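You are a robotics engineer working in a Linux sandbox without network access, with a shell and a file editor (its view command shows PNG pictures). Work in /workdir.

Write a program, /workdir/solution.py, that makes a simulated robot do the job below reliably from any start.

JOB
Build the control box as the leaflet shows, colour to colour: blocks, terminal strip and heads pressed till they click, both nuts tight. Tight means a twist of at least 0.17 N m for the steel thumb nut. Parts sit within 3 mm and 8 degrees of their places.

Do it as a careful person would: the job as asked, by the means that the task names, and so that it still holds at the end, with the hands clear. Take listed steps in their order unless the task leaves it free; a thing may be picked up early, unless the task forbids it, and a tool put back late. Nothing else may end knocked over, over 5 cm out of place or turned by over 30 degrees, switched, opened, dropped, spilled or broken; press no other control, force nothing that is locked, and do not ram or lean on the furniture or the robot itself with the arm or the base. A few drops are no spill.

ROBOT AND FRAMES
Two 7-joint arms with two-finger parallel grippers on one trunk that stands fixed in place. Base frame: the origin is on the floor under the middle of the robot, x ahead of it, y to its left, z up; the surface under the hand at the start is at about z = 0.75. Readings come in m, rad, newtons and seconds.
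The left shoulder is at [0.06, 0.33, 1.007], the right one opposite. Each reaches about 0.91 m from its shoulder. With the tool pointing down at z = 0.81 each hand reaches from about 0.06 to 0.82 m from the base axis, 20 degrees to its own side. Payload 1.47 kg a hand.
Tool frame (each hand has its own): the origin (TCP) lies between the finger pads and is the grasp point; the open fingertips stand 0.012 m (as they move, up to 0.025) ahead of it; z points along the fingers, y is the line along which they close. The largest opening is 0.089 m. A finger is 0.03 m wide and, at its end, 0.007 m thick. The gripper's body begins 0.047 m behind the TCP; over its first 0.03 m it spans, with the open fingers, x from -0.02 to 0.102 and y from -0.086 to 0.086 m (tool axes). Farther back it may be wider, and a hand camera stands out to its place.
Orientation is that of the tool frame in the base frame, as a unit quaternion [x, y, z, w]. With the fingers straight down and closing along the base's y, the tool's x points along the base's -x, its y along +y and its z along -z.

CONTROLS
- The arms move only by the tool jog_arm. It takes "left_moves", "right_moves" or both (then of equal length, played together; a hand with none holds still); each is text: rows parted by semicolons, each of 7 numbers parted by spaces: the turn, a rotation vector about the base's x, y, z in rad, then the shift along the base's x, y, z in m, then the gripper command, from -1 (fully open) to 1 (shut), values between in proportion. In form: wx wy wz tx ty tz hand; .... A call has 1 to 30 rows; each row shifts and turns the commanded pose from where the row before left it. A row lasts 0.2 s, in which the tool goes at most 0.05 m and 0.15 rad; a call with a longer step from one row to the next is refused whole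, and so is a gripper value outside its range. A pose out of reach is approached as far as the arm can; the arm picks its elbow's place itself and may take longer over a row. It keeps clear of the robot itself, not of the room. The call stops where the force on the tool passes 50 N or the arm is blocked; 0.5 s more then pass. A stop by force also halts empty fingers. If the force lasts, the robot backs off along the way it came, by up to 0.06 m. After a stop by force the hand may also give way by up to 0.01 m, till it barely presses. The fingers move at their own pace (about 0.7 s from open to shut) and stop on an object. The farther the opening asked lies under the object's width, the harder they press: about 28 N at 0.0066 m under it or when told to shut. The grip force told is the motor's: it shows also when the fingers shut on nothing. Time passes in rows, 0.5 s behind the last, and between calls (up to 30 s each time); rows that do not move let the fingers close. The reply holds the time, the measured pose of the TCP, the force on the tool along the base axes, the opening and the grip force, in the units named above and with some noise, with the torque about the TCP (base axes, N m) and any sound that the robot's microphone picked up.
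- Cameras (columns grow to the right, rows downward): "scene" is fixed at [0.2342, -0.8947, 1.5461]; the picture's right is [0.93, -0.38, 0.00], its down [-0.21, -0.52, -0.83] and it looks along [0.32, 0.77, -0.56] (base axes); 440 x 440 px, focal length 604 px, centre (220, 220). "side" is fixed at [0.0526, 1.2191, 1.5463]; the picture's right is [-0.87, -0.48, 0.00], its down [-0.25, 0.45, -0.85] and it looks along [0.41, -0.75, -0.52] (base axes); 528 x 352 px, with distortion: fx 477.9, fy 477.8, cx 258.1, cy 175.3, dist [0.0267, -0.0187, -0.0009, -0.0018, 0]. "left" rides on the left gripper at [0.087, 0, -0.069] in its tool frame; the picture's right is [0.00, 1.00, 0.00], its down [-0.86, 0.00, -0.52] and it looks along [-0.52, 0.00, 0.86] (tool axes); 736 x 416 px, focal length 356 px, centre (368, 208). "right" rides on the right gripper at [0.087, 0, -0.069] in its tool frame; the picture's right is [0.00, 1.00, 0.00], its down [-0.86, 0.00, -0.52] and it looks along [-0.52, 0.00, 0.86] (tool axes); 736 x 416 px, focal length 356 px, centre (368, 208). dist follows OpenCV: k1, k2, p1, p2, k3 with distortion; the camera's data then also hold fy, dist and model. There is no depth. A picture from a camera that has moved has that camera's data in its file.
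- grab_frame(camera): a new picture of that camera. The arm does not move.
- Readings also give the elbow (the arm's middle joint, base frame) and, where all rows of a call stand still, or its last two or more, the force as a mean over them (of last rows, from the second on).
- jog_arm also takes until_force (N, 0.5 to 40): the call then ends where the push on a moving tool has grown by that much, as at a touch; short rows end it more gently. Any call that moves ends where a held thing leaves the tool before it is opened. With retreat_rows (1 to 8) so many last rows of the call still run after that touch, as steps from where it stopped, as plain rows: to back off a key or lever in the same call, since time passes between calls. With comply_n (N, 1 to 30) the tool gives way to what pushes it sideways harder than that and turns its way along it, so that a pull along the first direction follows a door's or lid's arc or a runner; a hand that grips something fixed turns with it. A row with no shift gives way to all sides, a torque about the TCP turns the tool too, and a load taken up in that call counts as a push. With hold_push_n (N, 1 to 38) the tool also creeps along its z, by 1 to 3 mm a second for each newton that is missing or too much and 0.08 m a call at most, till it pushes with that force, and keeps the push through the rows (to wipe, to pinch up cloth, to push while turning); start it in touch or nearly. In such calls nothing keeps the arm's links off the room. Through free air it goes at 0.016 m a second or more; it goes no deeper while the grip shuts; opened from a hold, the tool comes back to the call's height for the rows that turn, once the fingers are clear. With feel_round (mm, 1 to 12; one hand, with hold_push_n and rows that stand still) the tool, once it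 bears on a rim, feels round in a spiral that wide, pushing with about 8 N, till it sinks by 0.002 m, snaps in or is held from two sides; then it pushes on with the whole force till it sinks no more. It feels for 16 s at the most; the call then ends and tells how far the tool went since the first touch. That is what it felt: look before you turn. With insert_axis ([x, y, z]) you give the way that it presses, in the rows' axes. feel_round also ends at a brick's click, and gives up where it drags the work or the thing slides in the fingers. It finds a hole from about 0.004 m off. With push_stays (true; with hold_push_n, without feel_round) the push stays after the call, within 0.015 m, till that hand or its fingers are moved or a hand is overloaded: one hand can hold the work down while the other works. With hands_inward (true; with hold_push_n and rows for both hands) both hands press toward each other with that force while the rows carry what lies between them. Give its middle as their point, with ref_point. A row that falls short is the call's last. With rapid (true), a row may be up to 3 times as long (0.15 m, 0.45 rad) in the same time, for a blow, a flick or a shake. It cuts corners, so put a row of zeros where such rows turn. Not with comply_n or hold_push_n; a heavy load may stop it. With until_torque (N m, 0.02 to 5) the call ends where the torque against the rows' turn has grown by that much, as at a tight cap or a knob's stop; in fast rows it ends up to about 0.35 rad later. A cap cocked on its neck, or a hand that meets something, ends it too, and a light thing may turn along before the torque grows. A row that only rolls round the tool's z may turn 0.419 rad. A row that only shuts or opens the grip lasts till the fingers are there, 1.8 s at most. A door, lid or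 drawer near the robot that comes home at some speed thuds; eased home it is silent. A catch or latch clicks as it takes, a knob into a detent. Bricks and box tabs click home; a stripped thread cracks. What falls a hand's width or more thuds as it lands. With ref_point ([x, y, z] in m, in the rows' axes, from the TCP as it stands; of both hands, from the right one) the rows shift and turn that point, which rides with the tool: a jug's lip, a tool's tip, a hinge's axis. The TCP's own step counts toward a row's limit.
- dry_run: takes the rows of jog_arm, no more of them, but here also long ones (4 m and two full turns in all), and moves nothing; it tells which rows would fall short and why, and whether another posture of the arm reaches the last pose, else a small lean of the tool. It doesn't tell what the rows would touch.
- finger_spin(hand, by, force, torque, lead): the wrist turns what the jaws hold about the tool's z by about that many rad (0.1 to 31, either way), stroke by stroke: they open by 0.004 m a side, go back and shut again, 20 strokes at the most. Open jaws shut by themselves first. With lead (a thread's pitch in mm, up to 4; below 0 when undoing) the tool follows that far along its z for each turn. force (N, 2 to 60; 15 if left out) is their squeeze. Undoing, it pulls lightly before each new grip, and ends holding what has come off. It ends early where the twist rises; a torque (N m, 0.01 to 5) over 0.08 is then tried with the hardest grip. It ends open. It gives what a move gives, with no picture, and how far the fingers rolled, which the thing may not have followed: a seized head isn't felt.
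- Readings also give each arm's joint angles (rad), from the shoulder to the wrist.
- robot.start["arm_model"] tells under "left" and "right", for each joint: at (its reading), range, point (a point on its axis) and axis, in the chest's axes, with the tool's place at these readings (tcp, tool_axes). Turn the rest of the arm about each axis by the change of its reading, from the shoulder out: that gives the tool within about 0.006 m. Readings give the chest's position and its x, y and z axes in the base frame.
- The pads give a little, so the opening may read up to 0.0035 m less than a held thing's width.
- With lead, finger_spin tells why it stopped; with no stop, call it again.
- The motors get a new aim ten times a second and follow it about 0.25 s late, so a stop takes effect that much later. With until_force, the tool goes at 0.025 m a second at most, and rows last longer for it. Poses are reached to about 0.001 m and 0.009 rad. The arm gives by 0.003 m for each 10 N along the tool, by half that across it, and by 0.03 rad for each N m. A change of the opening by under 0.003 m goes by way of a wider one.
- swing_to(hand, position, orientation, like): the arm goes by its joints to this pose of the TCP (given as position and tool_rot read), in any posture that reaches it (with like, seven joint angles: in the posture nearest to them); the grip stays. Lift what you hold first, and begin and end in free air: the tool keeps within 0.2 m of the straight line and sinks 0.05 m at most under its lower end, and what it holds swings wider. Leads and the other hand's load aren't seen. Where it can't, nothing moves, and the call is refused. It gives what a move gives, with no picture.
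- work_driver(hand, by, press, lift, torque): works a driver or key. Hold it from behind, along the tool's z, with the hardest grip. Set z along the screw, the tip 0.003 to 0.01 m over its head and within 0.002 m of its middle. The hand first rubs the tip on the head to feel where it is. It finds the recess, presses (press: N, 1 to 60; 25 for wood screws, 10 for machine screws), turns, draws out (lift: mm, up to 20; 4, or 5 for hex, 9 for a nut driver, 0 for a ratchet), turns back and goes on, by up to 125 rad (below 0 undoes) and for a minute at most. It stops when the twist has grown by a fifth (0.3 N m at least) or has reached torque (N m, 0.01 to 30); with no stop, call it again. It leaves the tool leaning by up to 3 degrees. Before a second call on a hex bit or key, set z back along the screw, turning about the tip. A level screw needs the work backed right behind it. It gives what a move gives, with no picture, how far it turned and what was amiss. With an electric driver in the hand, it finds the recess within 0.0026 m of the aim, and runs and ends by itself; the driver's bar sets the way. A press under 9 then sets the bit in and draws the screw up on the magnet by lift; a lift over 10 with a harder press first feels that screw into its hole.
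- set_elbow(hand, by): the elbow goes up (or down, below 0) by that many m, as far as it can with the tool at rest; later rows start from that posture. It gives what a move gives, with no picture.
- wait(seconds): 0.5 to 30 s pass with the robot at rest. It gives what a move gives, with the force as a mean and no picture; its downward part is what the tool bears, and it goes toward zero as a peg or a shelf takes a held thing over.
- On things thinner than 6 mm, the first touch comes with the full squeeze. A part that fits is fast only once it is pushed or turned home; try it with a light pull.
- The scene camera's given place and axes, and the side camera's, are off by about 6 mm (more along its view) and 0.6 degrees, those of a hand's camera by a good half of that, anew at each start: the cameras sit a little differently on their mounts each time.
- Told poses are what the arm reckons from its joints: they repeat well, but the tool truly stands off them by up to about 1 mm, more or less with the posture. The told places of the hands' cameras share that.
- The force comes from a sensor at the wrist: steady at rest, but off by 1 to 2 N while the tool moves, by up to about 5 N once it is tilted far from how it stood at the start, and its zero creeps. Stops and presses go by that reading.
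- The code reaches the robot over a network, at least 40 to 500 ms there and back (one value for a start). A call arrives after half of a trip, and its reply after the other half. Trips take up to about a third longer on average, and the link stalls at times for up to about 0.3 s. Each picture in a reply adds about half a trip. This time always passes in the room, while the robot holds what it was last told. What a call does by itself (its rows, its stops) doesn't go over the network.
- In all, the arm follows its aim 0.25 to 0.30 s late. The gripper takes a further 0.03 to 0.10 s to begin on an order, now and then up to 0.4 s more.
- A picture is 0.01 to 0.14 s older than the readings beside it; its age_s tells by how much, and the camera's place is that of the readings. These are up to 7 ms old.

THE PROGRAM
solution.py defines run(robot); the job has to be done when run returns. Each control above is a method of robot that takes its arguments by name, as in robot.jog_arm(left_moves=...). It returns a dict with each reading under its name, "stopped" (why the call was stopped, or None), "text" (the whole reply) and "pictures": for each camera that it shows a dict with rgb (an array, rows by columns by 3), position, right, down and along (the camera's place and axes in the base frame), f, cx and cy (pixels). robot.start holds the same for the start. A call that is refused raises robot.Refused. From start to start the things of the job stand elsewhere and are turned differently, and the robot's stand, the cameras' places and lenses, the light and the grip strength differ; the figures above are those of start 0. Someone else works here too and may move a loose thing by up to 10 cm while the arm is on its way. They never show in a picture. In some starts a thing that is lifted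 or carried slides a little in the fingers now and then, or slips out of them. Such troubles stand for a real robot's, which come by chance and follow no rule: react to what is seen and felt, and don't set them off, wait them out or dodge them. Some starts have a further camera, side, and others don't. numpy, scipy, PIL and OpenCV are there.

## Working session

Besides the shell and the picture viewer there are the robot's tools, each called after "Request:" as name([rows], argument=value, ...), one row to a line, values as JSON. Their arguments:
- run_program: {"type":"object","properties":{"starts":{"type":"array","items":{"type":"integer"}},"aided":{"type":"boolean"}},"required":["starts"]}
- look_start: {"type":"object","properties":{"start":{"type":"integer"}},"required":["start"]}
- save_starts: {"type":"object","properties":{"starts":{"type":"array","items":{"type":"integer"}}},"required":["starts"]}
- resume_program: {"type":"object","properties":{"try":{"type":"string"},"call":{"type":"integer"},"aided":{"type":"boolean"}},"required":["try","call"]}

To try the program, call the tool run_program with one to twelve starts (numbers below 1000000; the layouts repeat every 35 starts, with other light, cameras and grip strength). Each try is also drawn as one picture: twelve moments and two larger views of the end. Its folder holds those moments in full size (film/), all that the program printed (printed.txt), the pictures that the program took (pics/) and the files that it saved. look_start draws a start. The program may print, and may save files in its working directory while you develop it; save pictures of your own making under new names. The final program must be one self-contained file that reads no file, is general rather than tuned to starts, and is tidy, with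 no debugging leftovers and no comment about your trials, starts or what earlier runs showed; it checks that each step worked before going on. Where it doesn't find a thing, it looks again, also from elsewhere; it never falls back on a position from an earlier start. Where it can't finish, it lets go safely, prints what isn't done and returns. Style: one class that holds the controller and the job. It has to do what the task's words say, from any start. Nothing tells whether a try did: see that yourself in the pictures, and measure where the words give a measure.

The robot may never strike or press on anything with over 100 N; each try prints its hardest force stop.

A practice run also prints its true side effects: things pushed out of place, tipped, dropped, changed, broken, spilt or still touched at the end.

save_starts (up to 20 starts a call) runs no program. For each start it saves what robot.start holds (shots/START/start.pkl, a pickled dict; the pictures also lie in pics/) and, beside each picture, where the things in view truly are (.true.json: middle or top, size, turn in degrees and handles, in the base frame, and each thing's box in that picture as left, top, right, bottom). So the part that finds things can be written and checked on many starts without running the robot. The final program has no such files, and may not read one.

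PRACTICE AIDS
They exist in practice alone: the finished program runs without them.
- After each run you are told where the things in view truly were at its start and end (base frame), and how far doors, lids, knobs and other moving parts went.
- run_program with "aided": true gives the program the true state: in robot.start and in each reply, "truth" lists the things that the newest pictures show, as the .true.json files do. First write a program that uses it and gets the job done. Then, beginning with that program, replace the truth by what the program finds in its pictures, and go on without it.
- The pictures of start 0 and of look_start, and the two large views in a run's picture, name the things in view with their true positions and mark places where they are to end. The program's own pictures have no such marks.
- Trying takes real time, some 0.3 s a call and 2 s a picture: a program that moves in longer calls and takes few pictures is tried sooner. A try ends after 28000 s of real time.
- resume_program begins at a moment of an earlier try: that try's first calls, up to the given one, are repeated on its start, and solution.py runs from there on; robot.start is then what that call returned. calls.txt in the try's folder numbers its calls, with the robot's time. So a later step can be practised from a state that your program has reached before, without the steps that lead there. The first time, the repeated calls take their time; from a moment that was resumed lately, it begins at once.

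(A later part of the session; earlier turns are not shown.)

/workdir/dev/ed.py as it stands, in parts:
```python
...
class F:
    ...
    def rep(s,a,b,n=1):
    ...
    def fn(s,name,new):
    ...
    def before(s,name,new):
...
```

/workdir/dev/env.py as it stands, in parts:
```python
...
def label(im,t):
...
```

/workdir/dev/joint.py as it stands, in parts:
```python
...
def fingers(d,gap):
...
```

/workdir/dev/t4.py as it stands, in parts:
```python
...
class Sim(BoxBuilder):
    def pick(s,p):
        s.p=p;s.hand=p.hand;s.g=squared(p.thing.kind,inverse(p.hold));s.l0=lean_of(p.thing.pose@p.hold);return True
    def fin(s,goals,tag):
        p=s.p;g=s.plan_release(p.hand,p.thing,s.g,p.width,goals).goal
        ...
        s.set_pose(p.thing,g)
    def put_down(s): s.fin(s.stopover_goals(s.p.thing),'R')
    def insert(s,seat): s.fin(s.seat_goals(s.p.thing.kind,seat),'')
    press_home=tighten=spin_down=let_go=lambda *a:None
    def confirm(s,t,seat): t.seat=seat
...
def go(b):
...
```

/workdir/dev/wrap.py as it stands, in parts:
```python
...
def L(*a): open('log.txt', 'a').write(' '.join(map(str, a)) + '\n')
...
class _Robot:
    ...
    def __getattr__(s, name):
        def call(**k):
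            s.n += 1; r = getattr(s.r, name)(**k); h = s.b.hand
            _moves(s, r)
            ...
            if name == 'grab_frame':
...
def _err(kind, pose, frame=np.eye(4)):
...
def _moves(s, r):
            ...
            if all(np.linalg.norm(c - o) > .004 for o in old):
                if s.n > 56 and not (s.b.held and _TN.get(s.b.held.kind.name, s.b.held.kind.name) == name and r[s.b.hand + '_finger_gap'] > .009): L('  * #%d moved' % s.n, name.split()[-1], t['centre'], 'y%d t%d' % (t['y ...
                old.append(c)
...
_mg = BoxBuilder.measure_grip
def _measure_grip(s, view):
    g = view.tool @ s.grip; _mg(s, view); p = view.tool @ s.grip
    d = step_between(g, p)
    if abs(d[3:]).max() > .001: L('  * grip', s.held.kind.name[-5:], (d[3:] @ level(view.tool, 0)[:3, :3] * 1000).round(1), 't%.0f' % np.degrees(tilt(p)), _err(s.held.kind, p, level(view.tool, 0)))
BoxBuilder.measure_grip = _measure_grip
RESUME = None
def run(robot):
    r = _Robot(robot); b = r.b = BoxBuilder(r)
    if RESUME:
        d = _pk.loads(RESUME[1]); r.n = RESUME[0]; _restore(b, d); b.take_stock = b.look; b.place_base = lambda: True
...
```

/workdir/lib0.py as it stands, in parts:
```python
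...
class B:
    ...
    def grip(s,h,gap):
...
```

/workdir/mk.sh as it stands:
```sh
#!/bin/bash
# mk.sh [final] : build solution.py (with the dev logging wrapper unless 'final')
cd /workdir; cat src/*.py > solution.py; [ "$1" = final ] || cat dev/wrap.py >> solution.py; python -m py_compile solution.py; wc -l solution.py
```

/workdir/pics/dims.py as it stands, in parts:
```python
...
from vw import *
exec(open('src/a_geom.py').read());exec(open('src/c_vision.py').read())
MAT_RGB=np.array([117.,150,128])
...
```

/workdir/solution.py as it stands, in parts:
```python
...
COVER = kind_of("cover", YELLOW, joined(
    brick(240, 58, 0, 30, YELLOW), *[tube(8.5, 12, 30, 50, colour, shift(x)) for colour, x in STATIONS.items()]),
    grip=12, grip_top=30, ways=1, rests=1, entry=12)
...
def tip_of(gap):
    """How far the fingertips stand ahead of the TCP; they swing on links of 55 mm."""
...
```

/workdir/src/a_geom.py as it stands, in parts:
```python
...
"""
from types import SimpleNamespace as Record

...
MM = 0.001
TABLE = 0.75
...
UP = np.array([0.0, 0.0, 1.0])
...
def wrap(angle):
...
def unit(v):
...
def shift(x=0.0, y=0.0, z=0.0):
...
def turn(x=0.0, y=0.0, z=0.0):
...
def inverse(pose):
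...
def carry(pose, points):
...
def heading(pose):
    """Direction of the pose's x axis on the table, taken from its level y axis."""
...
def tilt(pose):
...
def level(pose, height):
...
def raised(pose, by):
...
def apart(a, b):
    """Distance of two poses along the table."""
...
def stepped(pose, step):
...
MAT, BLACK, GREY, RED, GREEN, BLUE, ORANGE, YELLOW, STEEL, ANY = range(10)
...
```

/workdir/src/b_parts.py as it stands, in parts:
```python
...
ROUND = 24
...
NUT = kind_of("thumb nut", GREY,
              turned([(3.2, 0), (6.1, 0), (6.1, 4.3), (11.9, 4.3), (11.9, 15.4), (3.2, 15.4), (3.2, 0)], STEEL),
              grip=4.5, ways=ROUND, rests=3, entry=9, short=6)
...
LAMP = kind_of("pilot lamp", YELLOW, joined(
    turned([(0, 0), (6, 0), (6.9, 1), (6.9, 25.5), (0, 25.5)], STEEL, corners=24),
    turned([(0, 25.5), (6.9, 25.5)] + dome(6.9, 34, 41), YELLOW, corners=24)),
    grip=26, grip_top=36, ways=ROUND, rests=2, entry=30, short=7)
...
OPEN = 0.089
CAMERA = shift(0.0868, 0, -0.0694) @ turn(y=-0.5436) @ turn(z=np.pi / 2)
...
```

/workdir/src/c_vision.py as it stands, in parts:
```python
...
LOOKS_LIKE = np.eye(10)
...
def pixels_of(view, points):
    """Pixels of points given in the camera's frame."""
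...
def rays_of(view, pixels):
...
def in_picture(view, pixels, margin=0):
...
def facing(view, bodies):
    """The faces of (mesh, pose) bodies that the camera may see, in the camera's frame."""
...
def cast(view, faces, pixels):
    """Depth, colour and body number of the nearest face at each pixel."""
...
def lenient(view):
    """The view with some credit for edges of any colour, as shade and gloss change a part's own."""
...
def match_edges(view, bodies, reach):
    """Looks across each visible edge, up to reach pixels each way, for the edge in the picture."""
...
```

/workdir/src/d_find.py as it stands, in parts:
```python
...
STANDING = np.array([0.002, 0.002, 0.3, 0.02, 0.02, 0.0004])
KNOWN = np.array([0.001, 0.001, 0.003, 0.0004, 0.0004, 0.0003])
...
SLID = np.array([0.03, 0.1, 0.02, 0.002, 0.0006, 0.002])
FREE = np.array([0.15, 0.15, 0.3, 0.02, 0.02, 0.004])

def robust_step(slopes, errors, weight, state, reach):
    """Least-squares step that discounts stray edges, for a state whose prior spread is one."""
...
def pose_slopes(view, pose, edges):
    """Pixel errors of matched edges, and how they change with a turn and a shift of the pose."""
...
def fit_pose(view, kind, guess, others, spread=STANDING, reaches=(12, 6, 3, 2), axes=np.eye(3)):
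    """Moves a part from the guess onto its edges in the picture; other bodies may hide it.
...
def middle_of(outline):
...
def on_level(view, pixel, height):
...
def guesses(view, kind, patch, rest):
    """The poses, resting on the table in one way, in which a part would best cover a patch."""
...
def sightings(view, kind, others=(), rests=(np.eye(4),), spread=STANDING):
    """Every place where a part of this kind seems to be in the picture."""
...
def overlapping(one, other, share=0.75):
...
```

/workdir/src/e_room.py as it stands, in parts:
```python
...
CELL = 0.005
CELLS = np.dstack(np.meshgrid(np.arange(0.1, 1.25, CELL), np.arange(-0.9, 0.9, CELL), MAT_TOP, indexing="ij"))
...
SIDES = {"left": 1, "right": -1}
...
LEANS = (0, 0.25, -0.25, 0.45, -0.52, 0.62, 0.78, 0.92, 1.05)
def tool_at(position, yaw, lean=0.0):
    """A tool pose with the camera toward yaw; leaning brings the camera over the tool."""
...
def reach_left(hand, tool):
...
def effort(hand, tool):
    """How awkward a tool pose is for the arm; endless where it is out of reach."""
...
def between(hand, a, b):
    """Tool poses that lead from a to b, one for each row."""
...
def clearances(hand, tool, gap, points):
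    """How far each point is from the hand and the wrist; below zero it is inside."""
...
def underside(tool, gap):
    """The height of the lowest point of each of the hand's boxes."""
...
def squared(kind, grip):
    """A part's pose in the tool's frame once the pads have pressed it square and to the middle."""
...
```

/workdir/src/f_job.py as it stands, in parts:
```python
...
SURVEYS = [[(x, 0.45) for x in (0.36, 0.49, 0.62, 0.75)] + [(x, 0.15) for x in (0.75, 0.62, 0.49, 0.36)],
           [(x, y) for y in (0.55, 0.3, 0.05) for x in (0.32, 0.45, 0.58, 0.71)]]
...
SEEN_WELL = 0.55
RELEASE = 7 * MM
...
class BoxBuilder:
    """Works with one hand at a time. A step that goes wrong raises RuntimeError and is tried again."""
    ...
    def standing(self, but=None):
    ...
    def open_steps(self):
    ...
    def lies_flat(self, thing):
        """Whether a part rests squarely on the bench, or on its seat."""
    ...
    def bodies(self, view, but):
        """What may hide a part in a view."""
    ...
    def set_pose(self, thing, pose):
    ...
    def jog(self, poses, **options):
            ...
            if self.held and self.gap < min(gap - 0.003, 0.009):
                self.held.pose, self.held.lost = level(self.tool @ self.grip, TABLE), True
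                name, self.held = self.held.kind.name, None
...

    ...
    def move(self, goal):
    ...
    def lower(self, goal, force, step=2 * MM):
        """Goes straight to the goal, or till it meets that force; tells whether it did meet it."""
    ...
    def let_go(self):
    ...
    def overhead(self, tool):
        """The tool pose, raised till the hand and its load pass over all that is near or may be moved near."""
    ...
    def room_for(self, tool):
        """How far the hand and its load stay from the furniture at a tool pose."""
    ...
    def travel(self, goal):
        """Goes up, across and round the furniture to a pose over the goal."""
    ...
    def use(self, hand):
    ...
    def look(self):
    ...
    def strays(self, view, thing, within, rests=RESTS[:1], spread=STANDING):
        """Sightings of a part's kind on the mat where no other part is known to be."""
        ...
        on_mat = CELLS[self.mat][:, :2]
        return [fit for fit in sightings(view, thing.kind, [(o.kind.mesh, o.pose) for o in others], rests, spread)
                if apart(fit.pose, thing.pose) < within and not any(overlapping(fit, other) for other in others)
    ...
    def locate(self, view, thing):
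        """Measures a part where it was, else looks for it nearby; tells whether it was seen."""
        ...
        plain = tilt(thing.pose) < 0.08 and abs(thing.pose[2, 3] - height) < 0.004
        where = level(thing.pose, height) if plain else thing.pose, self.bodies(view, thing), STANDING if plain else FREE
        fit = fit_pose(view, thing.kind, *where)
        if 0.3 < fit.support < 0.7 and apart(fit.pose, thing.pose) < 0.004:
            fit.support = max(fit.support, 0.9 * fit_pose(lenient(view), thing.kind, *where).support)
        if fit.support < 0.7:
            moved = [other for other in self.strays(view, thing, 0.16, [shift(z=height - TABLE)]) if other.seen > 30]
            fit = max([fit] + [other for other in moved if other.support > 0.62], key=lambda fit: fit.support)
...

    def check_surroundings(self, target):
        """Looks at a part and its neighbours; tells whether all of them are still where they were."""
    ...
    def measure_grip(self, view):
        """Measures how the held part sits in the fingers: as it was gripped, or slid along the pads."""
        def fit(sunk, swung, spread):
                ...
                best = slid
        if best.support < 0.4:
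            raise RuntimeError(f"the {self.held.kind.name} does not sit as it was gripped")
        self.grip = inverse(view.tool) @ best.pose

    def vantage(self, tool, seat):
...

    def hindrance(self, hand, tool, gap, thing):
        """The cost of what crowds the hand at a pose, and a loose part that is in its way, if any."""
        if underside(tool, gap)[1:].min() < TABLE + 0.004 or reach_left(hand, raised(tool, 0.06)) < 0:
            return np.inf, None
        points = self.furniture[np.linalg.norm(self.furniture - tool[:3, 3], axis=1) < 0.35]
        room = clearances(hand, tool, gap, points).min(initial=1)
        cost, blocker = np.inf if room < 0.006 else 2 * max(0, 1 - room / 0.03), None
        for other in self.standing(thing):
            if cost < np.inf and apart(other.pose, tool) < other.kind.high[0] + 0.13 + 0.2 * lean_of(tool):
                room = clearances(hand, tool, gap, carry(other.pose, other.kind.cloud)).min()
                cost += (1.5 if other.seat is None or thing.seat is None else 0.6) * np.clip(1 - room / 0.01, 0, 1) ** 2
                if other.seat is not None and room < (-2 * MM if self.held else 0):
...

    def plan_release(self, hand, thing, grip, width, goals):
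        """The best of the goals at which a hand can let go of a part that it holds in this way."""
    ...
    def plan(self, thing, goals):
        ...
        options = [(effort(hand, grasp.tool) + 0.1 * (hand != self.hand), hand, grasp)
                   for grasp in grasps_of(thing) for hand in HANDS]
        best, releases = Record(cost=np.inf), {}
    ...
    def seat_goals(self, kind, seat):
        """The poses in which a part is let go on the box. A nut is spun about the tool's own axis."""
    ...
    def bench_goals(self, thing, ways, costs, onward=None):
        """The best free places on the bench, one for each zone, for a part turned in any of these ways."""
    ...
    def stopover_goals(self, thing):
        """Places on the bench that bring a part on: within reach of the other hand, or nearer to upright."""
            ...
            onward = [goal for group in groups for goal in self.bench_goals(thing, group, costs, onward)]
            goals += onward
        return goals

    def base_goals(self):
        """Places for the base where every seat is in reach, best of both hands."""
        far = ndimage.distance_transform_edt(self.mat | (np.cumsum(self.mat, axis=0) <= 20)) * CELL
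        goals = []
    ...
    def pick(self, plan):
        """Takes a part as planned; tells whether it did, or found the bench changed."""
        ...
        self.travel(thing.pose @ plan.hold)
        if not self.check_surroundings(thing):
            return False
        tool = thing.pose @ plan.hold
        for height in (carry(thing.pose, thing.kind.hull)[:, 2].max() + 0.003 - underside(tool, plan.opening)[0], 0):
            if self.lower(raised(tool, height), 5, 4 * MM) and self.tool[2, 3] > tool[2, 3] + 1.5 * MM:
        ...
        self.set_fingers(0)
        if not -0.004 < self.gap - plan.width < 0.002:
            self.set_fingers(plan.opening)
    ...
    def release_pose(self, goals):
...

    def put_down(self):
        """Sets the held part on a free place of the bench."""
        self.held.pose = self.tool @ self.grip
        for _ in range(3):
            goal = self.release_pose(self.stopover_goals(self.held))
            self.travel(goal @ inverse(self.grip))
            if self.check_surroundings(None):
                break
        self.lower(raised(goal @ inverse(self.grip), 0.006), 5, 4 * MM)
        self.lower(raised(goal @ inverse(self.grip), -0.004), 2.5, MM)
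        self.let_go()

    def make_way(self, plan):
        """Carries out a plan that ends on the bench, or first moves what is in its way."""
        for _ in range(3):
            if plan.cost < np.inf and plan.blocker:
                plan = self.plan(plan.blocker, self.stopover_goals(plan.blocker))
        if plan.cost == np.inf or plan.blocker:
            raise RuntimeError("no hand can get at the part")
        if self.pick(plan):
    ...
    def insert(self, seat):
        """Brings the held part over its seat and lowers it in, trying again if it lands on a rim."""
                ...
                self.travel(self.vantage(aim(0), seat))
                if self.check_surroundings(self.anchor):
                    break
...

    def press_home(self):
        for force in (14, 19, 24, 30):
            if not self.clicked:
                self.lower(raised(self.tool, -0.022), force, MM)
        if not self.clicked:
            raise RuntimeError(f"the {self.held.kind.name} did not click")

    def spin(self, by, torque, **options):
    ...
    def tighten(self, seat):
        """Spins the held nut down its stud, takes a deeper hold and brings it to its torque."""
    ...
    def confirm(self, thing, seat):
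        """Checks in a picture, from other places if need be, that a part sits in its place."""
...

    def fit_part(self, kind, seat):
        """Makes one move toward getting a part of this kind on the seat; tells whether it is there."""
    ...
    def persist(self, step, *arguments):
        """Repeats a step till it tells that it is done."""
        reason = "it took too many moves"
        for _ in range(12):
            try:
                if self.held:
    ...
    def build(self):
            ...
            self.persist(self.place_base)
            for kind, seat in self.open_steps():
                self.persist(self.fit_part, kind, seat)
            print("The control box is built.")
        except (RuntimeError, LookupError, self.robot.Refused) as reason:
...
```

```bash
cd /workdir && export OMP_NUM_THREADS=1 OPENBLAS_NUM_THREADS=1
cat > /tmp/e.py <<'E'
exec(open('/workdir/dev/ed.py').read())
with F('src/d_find.py') as f:
    f.fn('fit_pose', '''def fit_pose(view, kind, guess, others, *settings):
    return fit_views([(view, others)], kind, guess, *settings)
''')
    f.before('fit_pose', '''def fit_views(scenes, kind, guess, spread=STANDING, reaches=(12, 6, 3, 2), axes=np.eye(3)):
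    """Moves a part from the guess onto its edges in some views, each with the bodies that may hide it.

    Tells the pose, how many outline points are in sight, and the share of them that was found.
    """
    basis, state, pose = np.kron(np.eye(2), axes) * spread, np.zeros(6), guess
    if kind.ways == ROUND:
        basis[:3] -= np.outer(guess[:3, 2], guess[:3, 2] @ basis[:3])
    for reach in reaches:
        terms = []
        for view, others in scenes:
            edges = match_edges(view, [(kind.mesh, pose), view.fingers] + others, reach)
            terms.append((*pose_slopes(view, pose, edges), edges.weight, edges.border))
        errors, slopes, weight, border = map(np.concatenate, zip(*terms))
        step = robust_step(slopes @ basis, errors, weight, state, reach)
        state += step
        pose = stepped(guess, basis @ state)
    found = np.minimum(weight * 4, 1) * np.exp(-0.5 * (errors + slopes @ basis @ step) ** 2)
    return Record(kind=kind, pose=pose, seen=border.sum(), support=found[border].sum() / (border.sum() + 5),
                  creases=(found[~border] - 0.25).sum())
''')
    f.fn('patches', '''def painted(view, quads, margin):
    """The pixels on some faces, or within a margin of them."""
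    mask = np.zeros_like(view.classes)
    for corners in quads:
        cv2.fillConvexPoly(mask, corners.round().astype(np.int32), 1)
    return cv2.dilate(mask, np.ones((2 * margin + 1,) * 2)) > 0


def cleaned(view, mask):
    """A mask without specks, pinholes and the fingers."""
    mask = (mask & ~painted(view, facing(view, [view.fingers]).corners, 2)).astype(np.uint8)
    return cv2.morphologyEx(cv2.morphologyEx(mask, cv2.MORPH_OPEN, np.ones((3, 3))), cv2.MORPH_CLOSE, np.ones((3, 3)))


def patches(view, colour):
    """Outlines of the picture's patches of one colour."""
    outlines = cv2.findContours(cleaned(view, view.classes == colour), cv2.RETR_LIST, cv2.CHAIN_APPROX_SIMPLE)[0]
    return [cv2.convexHull(o).astype(np.float32) for o in outlines if cv2.contourArea(o, True) < -30]


def odd_patches(view, kind, others):
    """Outlines of the patches in a part's colours that the other bodies do not account for."""
    faces = facing(view, [view.fingers] + others)
    dark = painted(view, faces.corners[faces.colours == BLACK], 3) & (view.image.max(2) < 135)
    known, shown = dark & (view.classes == GREY), np.zeros_like(dark)
    for colour in (YELLOW, GREY) if kind is LAMP else (kind.colour,):
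        shown |= view.classes == colour
        known |= (view.classes == colour) & painted(view, faces.corners[LOOKS_LIKE[faces.colours, colour] == 1], 3)
    regions = ndimage.label(cleaned(view, shown))[0] * cleaned(view, shown & ~known)
    return [cv2.convexHull(np.argwhere(regions == region)[:, ::-1].astype(np.float32))
            for region in np.flatnonzero(np.bincount(regions.ravel()) > 40)[1:]]
''')
    f.before('spine', '''def tumbles(kind):
    """Orientations that come near any in which a fallen part may lie."""
    step, most = (0.1, 0.45) if kind.high[0] > 0.1 else (np.pi / 8, np.pi / 2 if kind.rests == 2 and kind is not LAMP else np.pi)
    for tip in np.arange(0, most + 0.01, step):
        for toward in np.linspace(0, 2 * np.pi, int(2 * np.pi * np.sin(tip) / step) + 1, endpoint=False):
            for spin in np.arange(0, 2 * np.pi / kind.ways, step):
                yield turn(z=toward) @ turn(y=tip) @ turn(z=spin)


def likeness(view, bodies):
    """The share of the first body's pixels that have the colour expected."""
    corners = pixels_of(view, carry(inverse(view.pose) @ bodies[0][1], bodies[0][0].points))
    pixels = np.dstack(np.meshgrid(*np.linspace(corners.min(0), corners.max(0), 36).T)).reshape(-1, 2).round()
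    pixels = pixels[in_picture(view, pixels)]
    _, colour, owner = cast(view, facing(view, bodies), pixels)
    u, v = pixels[owner == 0].astype(int).T
    return LOOKS_LIKE[colour[owner == 0], view.classes[v, u]].sum() / (len(u) + 10)


def fit_anyhow(scenes, kind, line):
    """The pose of a part that may lie in any way near a line of points, from several views."""
    def overlap(view, patch, pose):
        outline = cv2.convexHull(pixels_of(view, carry(inverse(view.pose) @ pose, kind.hull)).astype(np.float32))
        shared = cv2.intersectConvexConvex(outline, patch)[0]
        return shared / (cv2.contourArea(outline) + cv2.contourArea(patch) - shared)

    def judged(guess, reaches):
        pose = fit_views(scenes, kind, guess, FREE, reaches).pose
        fits = [fit_pose(lenient(view), kind, pose, others, KNOWN, (3, 2)) for view, others in scenes]
        seen = [fit.seen + 1 for fit in fits]
        support = np.average([fit.support for fit in fits], weights=seen)
        alike = np.average([likeness(view, [(kind.mesh, fit.pose), view.fingers] + others)
                            for fit, (view, others) in zip(fits, scenes)], weights=seen)
        covers = np.mean([overlap(*sighting, pose) for sighting in sighted])
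        creases = sum(fit.creases for fit in fits) / sum(seen)
        return Record(kind=kind, pose=pose, support=min(support, alike), score=support + 2 * alike + covers + creases,
                      terms=np.array([support, alike, covers, creases]))

    sighted = []
    for view, others in scenes:
        trace = pixels_of(view, carry(inverse(view.pose), line))
        near = [patch for patch in odd_patches(view, kind, others)
                if any(cv2.pointPolygonTest(patch, pixel.tolist(), True) > -12 for pixel in trace)]
        sighted += [(view, max(near, key=cv2.contourArea))] if near else []
    if len(sighted) < 2:
        return Record(support=0)
    rays = [unit(view.pose[:3, :3] @ rays_of(view, middle_of(patch)[None])[0]) for view, patch in sighted]
    across = [np.eye(3) - np.outer(ray, ray) for ray in rays]
    middle = np.linalg.solve(sum(across), sum(a @ view.pose[:3, 3] for a, (view, _) in zip(across, sighted)))
    centre = shift(z=kind.high[2] / 2)
    starts = []
    for pose in sorted((shift(*middle) @ way @ inverse(centre) for way in tumbles(kind)),
                       key=lambda pose: -sum(overlap(*sighting, pose) for sighting in sighted)):
        axes = slice(2 if kind.ways == ROUND else 0, 3)
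        if len(starts) < 10 and all(abs((pose * other)[:3, axes].sum(0)).min() < 0.9 for other in starts):
            starts.append(pose)
    rough = sorted((judged(start, (16, 10, 6, 4)) for start in starts), key=lambda fit: -fit.score)
    flips = [centre @ turn(*np.pi * axis) @ inverse(centre) for axis in np.eye(3)[:1 if kind.ways == ROUND else 3]]
    fits = [judged(fit.pose @ flip, (8, 4, 3)) for fit in rough[:2] for flip in [np.eye(4)] + flips]
    best = max(fits, key=lambda fit: fit.score)
    best.all = fits
    return best
''')
with F('src/f_job.py') as f:
    f.rep("self.held.pose, self.held.lost = level(self.tool @ self.grip, TABLE), True", "self.held.lost = True")
    f.fn('search', '''    def view_point(self, point, distance, earlier=()):
        """Takes a picture of a point with either hand: in plain sight, and from another side than the earlier ones."""
        def cost(option):
            hand, tool = option
            camera = (tool @ CAMERA)[:3, 3]
            if effort(hand, tool) == np.inf or clearances(hand, tool, OPEN, around).min() < 0.025:
                return np.inf
            along = (around - point) @ unit(camera - point)
            hidden = (np.linalg.norm(around - point - np.outer(along, unit(camera - point)), axis=1) < 0.01) & (along > 0)
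            alike = max([unit(camera - point) @ unit(view.pose[:3, 3] - point) for view in earlier] + [0.7])
            return 0.3 * effort(hand, tool) + 0.5 * (hand != self.hand) + 1.0 * hidden.any() + 8 * alike

        around = np.concatenate([self.furniture] + [carry(thing.pose, thing.kind.cloud) for thing in self.standing()])
        tools = [tool_at((0, 0, 0), yaw, lean) for yaw in np.arange(12) * np.pi / 6 for lean in (-0.2, 0, 0.3, 0.54, 0.8, 1.1)]
        options = [(hand, shift(*point - carry(tool @ CAMERA, UP * (distance + extra))) @ tool)
                   for hand in HANDS for tool in tools for extra in (0, 0.07)]
        hand, tool = min(options, key=cost)
        if cost((hand, tool)) == np.inf:
            return []
        self.use(hand)
        self.move(self.overhead(self.tool))
        self.openings[hand] = OPEN
        self.travel(tool)
        return [self.look()]

    def examine(self, thing, view, patch):
        """Looks closely at a patch from three sides; tells whether it is the part."""
        line = np.array([on_level(view, middle_of(patch), TABLE + height) for height in np.arange(0.005, 0.11, 0.01)])
        over_box = overlapping(self.anchor, Record(kind=NUT, pose=shift(*line[4]))) and not self.anchor.lost
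        views = []
        for _ in range(3):
            views += self.view_point(line[4 if over_box else 1], 0.19 + 1.2 * thing.kind.high[0], views)
        fit = fit_anyhow([(view, self.bodies(view, thing)) for view in (views + [view])[:3]], thing.kind, line)
        if fit.support > SEEN_WELL:
            self.set_pose(thing, fit.pose)
        return fit.support > SEEN_WELL

    def leads(self, view, thing):
        """The patches in a view, of a fitting size and over the mat, that may be a lost part."""
        found = []
        for patch in odd_patches(view, thing.kind, [(other.kind.mesh, other.pose) for other in self.standing(thing)]):
            spot = on_level(view, middle_of(patch), TABLE + 0.02)
            size = cv2.contourArea(patch) * (carry(inverse(view.pose), spot)[2] / view.focal) ** 2
            misfit = abs(np.log(4 * size / ConvexHull(thing.kind.hull).area))
            if misfit < 1.3 and abs(CELLS[ndimage.binary_erosion(self.mat)] - spot)[:, :2].max(1).min() < CELL:
                found.append(Record(patch=patch, spot=spot, cost=misfit))
        return sorted(found, key=cost_of)

    def search(self, thing):
        """Looks from several places, near ones first, for a part that was moved or has fallen."""
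        thing.lost, dismissed = True, []
        here, there = self.tool[:2, 3], thing.pose[:2, 3]
        spots = list(np.linspace(here, there, int(apart(self.tool, thing.pose) / 0.12) + 1))
        spots += [spot + offset for spot in (here, there) for offset in ((-0.12, 0), (0, 0.14), (0.12, 0), (0, -0.14))]
        spots += [(x + 0.05, y * SIDES[hand]) for hand in HANDS for x, y in SURVEYS[1] if not self.held]
        for x, y in spots:
            goal = tool_at((np.clip(x - 0.03, 0.28, 0.75), y, TABLE + 0.22), 0, 0.45)
            if not self.held:
                self.use(min(HANDS, key=lambda hand: 0.2 * (hand != self.hand) - reach_left(hand, goal)))
            self.move(self.overhead(raised(self.tool, max(0, TABLE + 0.18 - self.tool[2, 3]))))
            self.openings[self.hand] = 0 if self.held else OPEN
            self.travel(goal if self.room_for(goal) > 0.02 else raised(goal, 0.11))
            view = self.look()
            if self.held:
                fit = max(self.strays(view, thing, 0.3), key=lambda fit: fit.support, default=None)
                if fit and fit.support > 0.65:
                    return self.set_pose(thing, fit.pose)
                continue
            for lead in self.leads(view, thing)[:2]:
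                if sum(np.linalg.norm(lead.spot - spot) < 0.03 for spot in dismissed) < 2:
                    if self.examine(thing, view, lead.patch):
                        return None
                    dismissed.append(lead.spot)
        raise LookupError(f"the {thing.kind.name} is nowhere to be seen")
''')
    f.fn('strays', '''    def strays(self, view, thing, within):
        """Sightings of a part's kind, standing as it did, on the mat where no other part is known to be."""
        others = [other for other in self.standing(thing) if other.seat is None or thing is not self.anchor]
        on_mat, height = CELLS[self.mat][:, :2], 0 if thing.seat is None else thing.seat[2, 3]
        return [fit for fit in sightings(view, thing.kind, [(o.kind.mesh, o.pose) for o in others], TABLE + height)
                if apart(fit.pose, thing.pose) < within and not any(overlapping(fit, other) for other in others)
                and abs(on_mat - fit.pose[:2, 3]).max(1).min() < CELL]
''')
    f.rep(", self.bodies(view, thing), STANDING if plain else FREE", ", self.bodies(view, thing)")
    f.rep('''        if fit.support < 0.7:
            moved = [other for other in self.strays(view, thing, 0.16, [shift(z=height - TABLE)]) if''','''        if fit.support < 0.7 and plain:
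            moved = [other for other in self.strays(view, thing, 0.16) if''')
with F('src/d_find.py') as f:
    f.fn('guesses', '''def guesses(view, kind, patch, height):
    """The upright poses at a height in which a part would best cover a patch."""
    corners = kind.mesh.quads[np.isin(kind.mesh.colours, (kind.colour, STEEL) if kind is NUT else kind.colour)]
    corners = np.unique(corners.reshape(-1, 3), axis=0)
    middle = (corners.min(0) + corners.max(0)) / 2 + UP * height
    spot = on_level(view, middle_of(patch), middle[2])
    scored = []
    for yaw in [0] if kind.ways == ROUND else np.arange(0, 360 // kind.ways, 5 if kind.high[0] > 0.1 else 15):
        pose = shift(*spot[:2], height) @ turn(z=np.radians(yaw)) @ shift(*-middle[:2])
        outline = cv2.convexHull(pixels_of(view, carry(inverse(view.pose) @ pose, corners)).astype(np.float32))
        areas = cv2.contourArea(outline), cv2.contourArea(patch)
        if not 0.15 < areas[1] / max(areas[0], 1) < 3:
            break
        shared = cv2.intersectConvexConvex(outline, patch)[0]
        miss = spot - on_level(view, middle_of(outline), middle[2])
        scored.append((shared / (sum(areas) - shared), shift(*miss) @ pose))
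    overlap = np.array([score for score, _ in scored])
    peaks = np.flatnonzero((overlap >= np.roll(overlap, 1)) & (overlap >= np.roll(overlap, -1)) & (overlap > 0.35))
    return [scored[i][1] for i in peaks if overlap[i] > 0.85 * overlap.max()]
''')
    f.fn('sightings', '''def sightings(view, kind, others=(), height=TABLE):
    """Every place where a part of this kind seems to stand in the picture."""
    found = []
    for patch in patches(view, kind.colour):
        reach = int(np.clip(np.sqrt(cv2.contourArea(patch)) / 5, 6, 20))
        fits = [fit_pose(view, kind, guess, list(others), STANDING, (reach, reach // 2, 3, 2))
                for guess in guesses(view, kind, patch, height)]
        found += [fit for fit in fits if fit.support > 0.4]
    return found
''')
    f.rep("FREE = np.array([0.15, 0.15, 0.3, 0.02, 0.02, 0.004])", "FREE = np.array([0.2, 0.2, 0.2, 0.01, 0.01, 0.01])")
E
python /tmp/e.py && ./mk.sh
```

```text
1658 solution.py
```

```bash
cd /workdir && export OMP_NUM_THREADS=1 OPENBLAS_NUM_THREADS=1 && cat > /tmp/e.py <<'E'
exec(open('/workdir/dev/ed.py').read())
with F('src/e_room.py') as f:
    f.rep("    if kind.ways == ROUND:\n        axis = unit", "    if kind.ways == ROUND and abs(grip[1, 2]) < 0.75:\n        axis = unit")
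    f.fn('grasps_of', '''def grasps_of(thing, awkward=False):
    """Ways to take a part from above or at a lean; awkward ones are askew, shallow or at the pads' edge."""
    kind, pose = thing.kind, thing.pose
    upright = tilt(pose) < 0.4
    if kind.ways == ROUND and abs(pose[2, 2]) > (0.9 if awkward else 0.98):
        yaws = [(yaw, 0) for yaw in np.arange(ROUND) * 2 * np.pi / ROUND]
    else:
        if kind.ways == ROUND:
            axes = [np.cross(UP, pose[:3, 2]), pose[:3, 2]][:1 + awkward]
        else:
            axes = pose[:3, 2 - kind.ways if upright and not awkward else 0:3].T
        yaws = [(np.arctan2(axis[1], axis[0]) + side * np.pi / 2 + skew, 4 * abs(skew) + 4 * abs(axis[2]))
                for axis in axes if abs(axis[2]) < 0.72 for side in (-1, 1) for skew in (0, 0.3, -0.3)[:1 + 2 * awkward]]
    corners = carry(pose, kind.hull)
    if upright:
        low, high = carry(pose, [(kind.grip_x, 0, kind.grip), (kind.grip_x, 0, kind.grip_top)])
        middle, low, high = (low + high) / 2, low[2], high[2]
    else:
        middle = carry(pose, UP * min((kind.grip + kind.grip_top) / 2, 0.65 * kind.high[2]))
        low, high = max(corners[:, 2].min() + 2.5 * MM, middle[2] - 10 * MM), corners[:, 2].max()
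    holds = [(low, 0, 0)]
    if awkward:
        shallow = max(low, high - 8 * MM if kind.ways != ROUND or abs(pose[2, 2]) > 0.9 else middle[2] - 3 * MM)
        holds = [(depth, aside * MM, 0.1 * abs(aside) + (depth > low)) for depth in {low, shallow} for aside in (0, 10, -10)]
    pad = MM * np.mgrid[-15:16:2, 0:1, -30:1:2].reshape(3, -1).T
    for (yaw, askew), lean, (depth, aside, off) in product(yaws, LEANS, holds):
        tool = tool_at((0, 0, 0), yaw, lean)
        width = np.ptp(kind.hull @ squared(kind, inverse(tool) @ pose)[1, :3])
        face = carry(tool, pad + UP * tip_of(min(width, OPEN)))
        bottom = face[:, 2].min()
        touching = face[face[:, 2] - bottom <= high - depth].mean(0) + aside * tool[:3, 0]
        tool = shift(*(middle - touching)[:2], depth - bottom) @ tool
        span = 2 * abs((corners - middle) @ tool[:3, 1]).max()
        if span < OPEN - 0.01:
            yield Record(tool=tool, grip=squared(kind, inverse(tool) @ pose), width=width, span=span, cost=askew + off)
''')
with F('src/a_geom.py') as f:
    f.rep("from types import", "from itertools import product\nfrom types import")
with F('src/f_job.py') as f:
    f.fn('plan', '''    def plan(self, thing, goals, awkward=False):
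        """The hand and the grasp that bring a part most easily to one of the goals."""
        options = [(grasp.cost + effort(hand, grasp.tool) + 0.1 * (hand != self.hand), hand, grasp)
                   for grasp in grasps_of(thing, awkward) for hand in HANDS]
        best, releases, floor = Record(cost=np.inf, blocker=None), {}, min(map(cost_of, goals), default=np.inf)
        for least, hand, grasp in sorted(options, key=lambda option: option[0]):
            for margin, extra in ((0.014, 0), (0.006, 0.5), (0.003, 1.5))[:2 + awkward]:
                key, opening = (hand, *grasp.grip.round(3).ravel()), min(grasp.span + margin, OPEN)
                if least + extra + (releases[key].cost if key in releases else floor) >= best.cost:
                    break
                cost, blocker = self.hindrance(hand, grasp.tool, opening, thing)
                cost += least + extra
                if cost + floor < best.cost and key not in releases:
                    releases[key] = self.plan_release(hand, thing, grasp.grip, grasp.width, goals)
                if key in releases and cost + releases[key].cost < best.cost:
                    best = Record(cost=cost + releases[key].cost, thing=thing, hand=hand, width=grasp.width, opening=opening,
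                                  hold=inverse(thing.pose) @ grasp.tool, blocker=blocker or releases[key].blocker)
        return best

    def plan_stopover(self, thing):
        goals = self.stopover_goals(thing)
        plan = self.plan(thing, goals)
        return self.plan(thing, goals, awkward=True) if plan.cost == np.inf else plan
''')
    f.rep("def hindrance(self, hand, tool, gap, thing):", "def hindrance(self, hand, tool, gap, thing, slack=0.0):")
    f.rep("if underside(tool, gap)[1:].min() < TABLE + 0.004 or reach_left(hand, raised(tool, 0.06)) < 0:",
          "if min(underside(tool, gap)[1:].min() - TABLE - 0.004, reach_left(hand, raised(tool, 0.06))) + slack < 0:")
    f.rep("room = clearances(hand, tool, gap, points).min(initial=1)\n", "room = clearances(hand, tool, gap, points).min(initial=1) + slack\n")
    f.rep("carry(other.pose, other.kind.cloud)).min()\n", "carry(other.pose, other.kind.cloud)).min() + slack\n")
    f.before('plan_release', '''    def is_clear(self, tool, gap, thing):
        cost, blocker = self.hindrance(self.hand, tool, gap, thing, 1.5 * MM)
        return cost < np.inf and not blocker
''')
    f.rep('''            goals += onward
        return goals
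''', '''            goals += onward
        if thing is self.held or not self.lies_flat(thing):
            ways = [yaw @ shift(*-thing.pose[:3, 3]) @ thing.pose for yaw in yaws]
            goals += self.bench_goals(thing, ways[:1 if thing.kind is COVER else None], 1.5 * here + 25)
        return goals
''')
    f.fn('check_surroundings', '''    def check_surroundings(self, view, target):
        """Measures a part and its neighbours; tells whether that part is still where it was."""
        before = target and target.pose
        if target and not self.locate(view, target):
            self.search(target)
            return False
        for thing in self.standing(target):
            if (thing.seat is None or thing is self.anchor) and apart(thing.pose, view.tool) < 0.25:
                self.locate(view, thing)
        return not target or apart(target.pose, before) < 0.007 and abs(target.pose - before).max() < 0.1
''')
    f.rep('''        """Measures how the held part sits in the fingers: as it was gripped, or slid along the pads."""''',
          '''        """Measures how the held part sits: as it was gripped, or slid along the pads; tells whether it could."""''')
    f.rep('''        if best.support < 0.4:
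            raise RuntimeError(f"the {self.held.kind.name} does not sit as it was gripped")
        self.grip = inverse(view.tool) @ best.pose
''', '''        if best.support > 0.4:
            self.grip = inverse(view.tool) @ best.pose
        return best.support > 0.4

    def look_at_load(self):
        view = self.look()
        if not self.measure_grip(view):
            raise RuntimeError(f"the {self.held.kind.name} does not sit as it was gripped")
        return view
''')
    f.rep('''        if not self.check_surroundings(thing):
            return False
        tool = thing.pose @ plan.hold
''', '''        if not (self.check_surroundings(self.look(), thing) and self.is_clear(thing.pose @ plan.hold, plan.opening, thing)):
            return False
        tool, leeway = thing.pose @ plan.hold, 0 if self.lies_flat(thing) else 0.004
''')
    f.rep("if not -0.004 < self.gap - plan.width < 0.002:", "if not -0.004 - leeway < self.gap - plan.width < 0.002 + leeway:")
    f.rep("if self.check_surroundings(self.anchor):", "if self.check_surroundings(self.look_at_load(), self.anchor):")
    f.rep('''            view = self.look()
            self.measure_grip(view)
''', '''            view = self.look_at_load()
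''')
    f.fn('put_down', '''    def put_down(self):
        """Sets the held part on a free place of the bench; unless it then stands upright, it has to be found anew."""
        thing = self.held
        for _ in range(3):
            thing.pose = self.tool @ self.grip
            goal = self.release_pose(self.stopover_goals(thing))
            self.travel(goal @ inverse(self.grip))
            view = self.look()
            measured = self.measure_grip(view)
            self.check_surroundings(view, None)
            if (self.is_clear(goal @ inverse(self.grip), self.gap + RELEASE, thing)
                    and not any(overlapping(Record(kind=thing.kind, pose=goal), other, 1.0) for other in self.standing())):
                break
        self.travel(goal @ inverse(self.grip))
        if not self.lower(raised(goal @ inverse(self.grip), 0.006), 4, 4 * MM):
            self.lower(raised(goal @ inverse(self.grip), -0.006), 2.5, MM)
        self.let_go()
        thing.lost = not measured or tilt(goal) > 0.1
''')
    f.rep("plan = self.plan(plan.blocker, self.stopover_goals(plan.blocker))", "plan = self.plan_stopover(plan.blocker)")
    f.fn('press_home', '''    def press_home(self):
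        """Presses the held part ever harder till it clicks; tells whether it did."""
        for force in (14, 19, 24, 30):
            if not self.clicked:
                self.lower(raised(self.tool, -0.022), force, MM)
        return self.clicked
''')
    f.before('confirm', '''    def fasten(self, seat, must_click=True):
        """Makes the held part fast on its seat, as its kind asks, and lets go."""
        thing = self.held
        if thing.kind is NUT:
            return self.tighten(seat)
        silent = thing.kind.clicks and not self.press_home()
        self.let_go()
        if silent and must_click:
            thing.lost = True
            raise RuntimeError(f"the {thing.kind.name} did not click")
''')
    f.fn('fit_part', '''    def has_entered(self, thing, seat):
        """Whether a loose part stands in a seat, as it may after a fall."""
        offset = inverse(self.box @ seat) @ thing.pose
        highest = thing.kind.entry - MM if thing.kind.clicks or thing.kind is NUT else 3 * MM
        return (apart(offset, np.eye(4)) < 3.5 * MM and offset[2, 3] < highest and tilt(offset) < 0.15
                and (thing.kind.ways == ROUND or np.cos(thing.kind.ways * heading(offset)) > 0.9))

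    def finish_entered(self, thing, seat):
        if thing.kind.clicks or thing.kind is NUT:
            plan = self.plan(thing, self.seat_goals(thing.kind, seat))
            if plan.cost == np.inf or plan.blocker:
                return self.make_way(plan)
            if not self.pick(plan):
                return None
            self.fasten(seat, must_click=False)
        return self.confirm(thing, seat)

    def bring(self, parts, kind, seat):
        """Fits the handiest of these parts, or moves it or what is in its way a stage on."""
        goals = self.seat_goals(kind, seat)
        plan = min((self.plan(thing, goals if thing.kind is kind and self.lies_flat(thing) else []) for thing in parts), key=cost_of)
        if plan.cost > 4:
            stopover = min(map(self.plan_stopover, parts), key=cost_of)
            if stopover.cost + 2.5 < plan.cost or plan.cost == np.inf:
                return self.make_way(stopover)
        if plan.blocker:
            return self.make_way(plan)
        if self.pick(plan):
            self.insert(seat)
            self.fasten(seat)
            self.confirm(plan.thing, seat)

    def fit_part(self, kind, seat):
        """Makes one move toward getting a part of this kind on the seat; tells whether one is there."""
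        for thing in self.things:
            if thing.lost:
                self.search(thing)
        loose = [thing for thing in self.things if thing.seat is None]
        own = [thing for thing in loose if thing.kind is kind]
        entered = [(thing, place) for other, place in self.open_steps() for thing in own
                   if other is kind and self.has_entered(thing, place)]
        on_box = [thing for thing in loose if overlapping(thing, Record(kind=kind, pose=self.box @ seat), 1.0)
                  or overlapping(thing, self.anchor) and not self.lies_flat(thing)]
        if not own:
            raise LookupError(f"no {kind.name} was found")
        if entered:
            self.finish_entered(*entered[0])
        else:
            self.bring(on_box or own, kind, seat)
        return any(thing.seat is seat for thing in self.things)
''')
    f.rep("for _ in range(12):\n            try:", "for _ in range(20):\n            try:")
    f.rep('''            for kind, seat in self.open_steps():
                self.persist(self.fit_part, kind, seat)
''', '''            while self.open_steps():
                self.persist(self.fit_part, *self.open_steps()[0])
''')
with F('dev/wrap.py') as f:
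    f.rep("s.n += 1; r = getattr(s.r, name)(**k); h = s.b.hand", "s.n += 1; h = s.b.hand; r = _inject(s, k) if name == 'jog_arm' else getattr(s.r, name)(**k)")
    f.rep("RESUME = None\n", '''DROP = 0.0
_INJ = Record(left=None, rng=None, count={})
def _inject(s, k):
    key = s.b.hand + '_moves'; rows = k[key].split(';')
    if _INJ.left is None or not s.b.held or 'until_force' in k: return s.r.jog_arm(**k)
    if _INJ.left >= len(rows): _INJ.left -= len(rows); return s.r.jog_arm(**k)
    at, _INJ.left = _INJ.left, None
    rows = (rows + ['0 0 0 0 0 0 1'] * 3)[:min(at + 3, 30)]
    rows = [r if i < at else r.rsplit(' ', 1)[0] + ' %.3f' % max(-1, 1 - 2 * (s.b.gap + .012) / OPEN) for i, r in enumerate(rows)]
    s.r.jog_arm(**{key: ';'.join(rows)}); s.n += 2
    s.r.jog_arm(**{key: ';'.join(['0 0 0 0 0 0.02 ' + rows[-1].split()[-1]] * 2)})
    L('  * INJECT', s.b.held.kind.name)
    return s.r.jog_arm(**{key: '0 0 0 0 0 0 1;0 0 0 0 0 0 1'})
_ins = BoxBuilder.insert
def _insert(s, seat):
    _INJ.rng = _INJ.rng or np.random.default_rng(int(s.robot.start['pictures']['left']['rgb'].sum()) + int(DROP * 1000))
    _INJ.count[id(seat)] = _INJ.count.get(id(seat), 0) + 1
    if _INJ.count[id(seat)] == 1 and _INJ.rng.random() < DROP * (.4 if s.held.kind is COVER else 1):
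        goal = s.release_pose(s.seat_goals(s.held.kind, seat)) @ inverse(s.grip)
        _INJ.left = int(_INJ.rng.integers(1, len(between(s.hand, s.tool, goal)) + 9))
    try: return _ins(s, seat)
    finally: _INJ.left = None
BoxBuilder.insert = _insert
_per = BoxBuilder.persist
def _persist(s, step, *a):
    try: return _per(s, step, *a)
    except (RuntimeError, LookupError):
        if not DROP or not a or a[0] is COVER: raise
        L('!! SETBACK #0 GAVE UP on', a[0].name)
        t = max((t for t in s.things if t.kind is a[0] and t.seat is None), key=lambda t: t.lost + (not s.lies_flat(t)) + tilt(t.pose))
        if s.held: s.let_go()
        t.seat, t.lost = a[1], False; s.things = [t for t in s.things if not t.lost]
BoxBuilder.persist = _persist
_fa = fit_anyhow
def fit_anyhow(scenes, kind, line):
    r = _fa(scenes, kind, line)
    L('  * exam', kind.name[-6:], '%.2f' % r.support, *(['t%.0f' % np.degrees(tilt(r.pose)), _err(kind, r.pose)] if r.support else []))
    _pk.dump((kind.name, line), open('x%04d.pkl' % _B[0].robot.n, 'wb'))
    return r
_B = []
RESUME = None
''')
    f.rep("b = r.b = BoxBuilder(r)\n", "b = r.b = BoxBuilder(r); _B.append(b)\n")
    f.rep("_mg(s, view); p = view.tool @ s.grip", "ok = _mg(s, view); p = view.tool @ s.grip")
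    f.rep("BoxBuilder.measure_grip = _measure_grip", "    return ok\nBoxBuilder.measure_grip = _measure_grip")
    f.rep("if s.n > 56 and not (", "if s.n > 56 and not DROP and not (")
with F('dev/t4.py') as f:
    f.rep("press_home=tighten=spin_down=let_go", "fasten=let_go")
E
python /tmp/e.py && cat > mk.sh <<'E'
#!/bin/bash
# mk.sh [final | DROP probability] : build solution.py (with the dev logging wrapper unless 'final')
cd /workdir; cat src/*.py > solution.py; [ "$1" = final ] || sed "s/^DROP = 0.0/DROP = ${1:-0.0}/" dev/wrap.py >> solution.py; python -m py_compile solution.py; wc -l solution.py
E
./mk.sh 0.9; python -m pyflakes solution.py 2>/dev/null; timeout 550 python dev/t4.py 011_start{23,6,17}
```

```text
1757 solution.py

011_start23
 block l c0.6   1s;  block l c0.1   0s;  block l c0.7   0s;  gland l c1.1   0s;  strip l c6.7 lean 0.92/0.92 RELAY [0.6  0.12] y-33 t0 2s;  strip l c1.2   0s; cover l c0.2   0s; mb nut l c0.0   0s; mb nut r c0.1   0s; collar r c0.7   1s; collar r c0.7   1s; collar r c0.7   1s; lunger r c0.7   2s; lunger r c0.7   1s; t lamp r c1.7 lean 0.25/0.25  0s; m head r c0.0   0s; t head r c0.7   0s; p lens r c0.2   0s; 
011_start6
 block l c1.5 lean 0.25/0.25  1s;  block l c0.1   0s;  block l c0.8   0s;  gland l c1.2   0s;  strip l c3.5 lean 0.78/0.78 RELAY [ 0.58 -0.04] y55 t0 2s;  strip l c1.4   0s; cover l c0.3   0s; mb nut r c0.1   0s; mb nut r c4.4 lean 0.78/0.78 RELAY [ 0.58 -0.05] y-154 t0 2s; mb nut l c0.3   0s; collar r c0.8   1s; collar l c0.8   1s; collar r c1.8 lean 0.25/0.25  0s; lunger r c0.7   1s; lunger l c0.8   1s; t lamp r c1.6 lean 0.25/0.25  0s; m head r c0.0   0s; t head r c1.1 lean 0.25/0.25  0s; p lens r c1.2 lean 0.25/0.25  0s; 
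011_start17
base l c2.2  RELAY [ 0.45 -0.  ] y-90 t0 10s;  block l c0.7   1s;  block l c0.0   0s;  block l c0.7   0s;  gland l c1.2   0s;  strip l c1.7   0s; cover l c0.2   0s; mb nut l c0.0   0s; mb nut l c0.0   0s; collar l c0.7   2s; collar r c0.8   1s; collar r c2.4 lean 0.25/0.25  1s; lunger r c0.7   1s; lunger r c2.2 lean 0.45/0.45 RELAY [ 0.6  -0.06] y-149 t0 5s; lunger r c0.7   1s; t lamp r c0.7   1s; m head r c0.0   0s; t head r c0.1   0s; p lens r c0.2   0s; 
```

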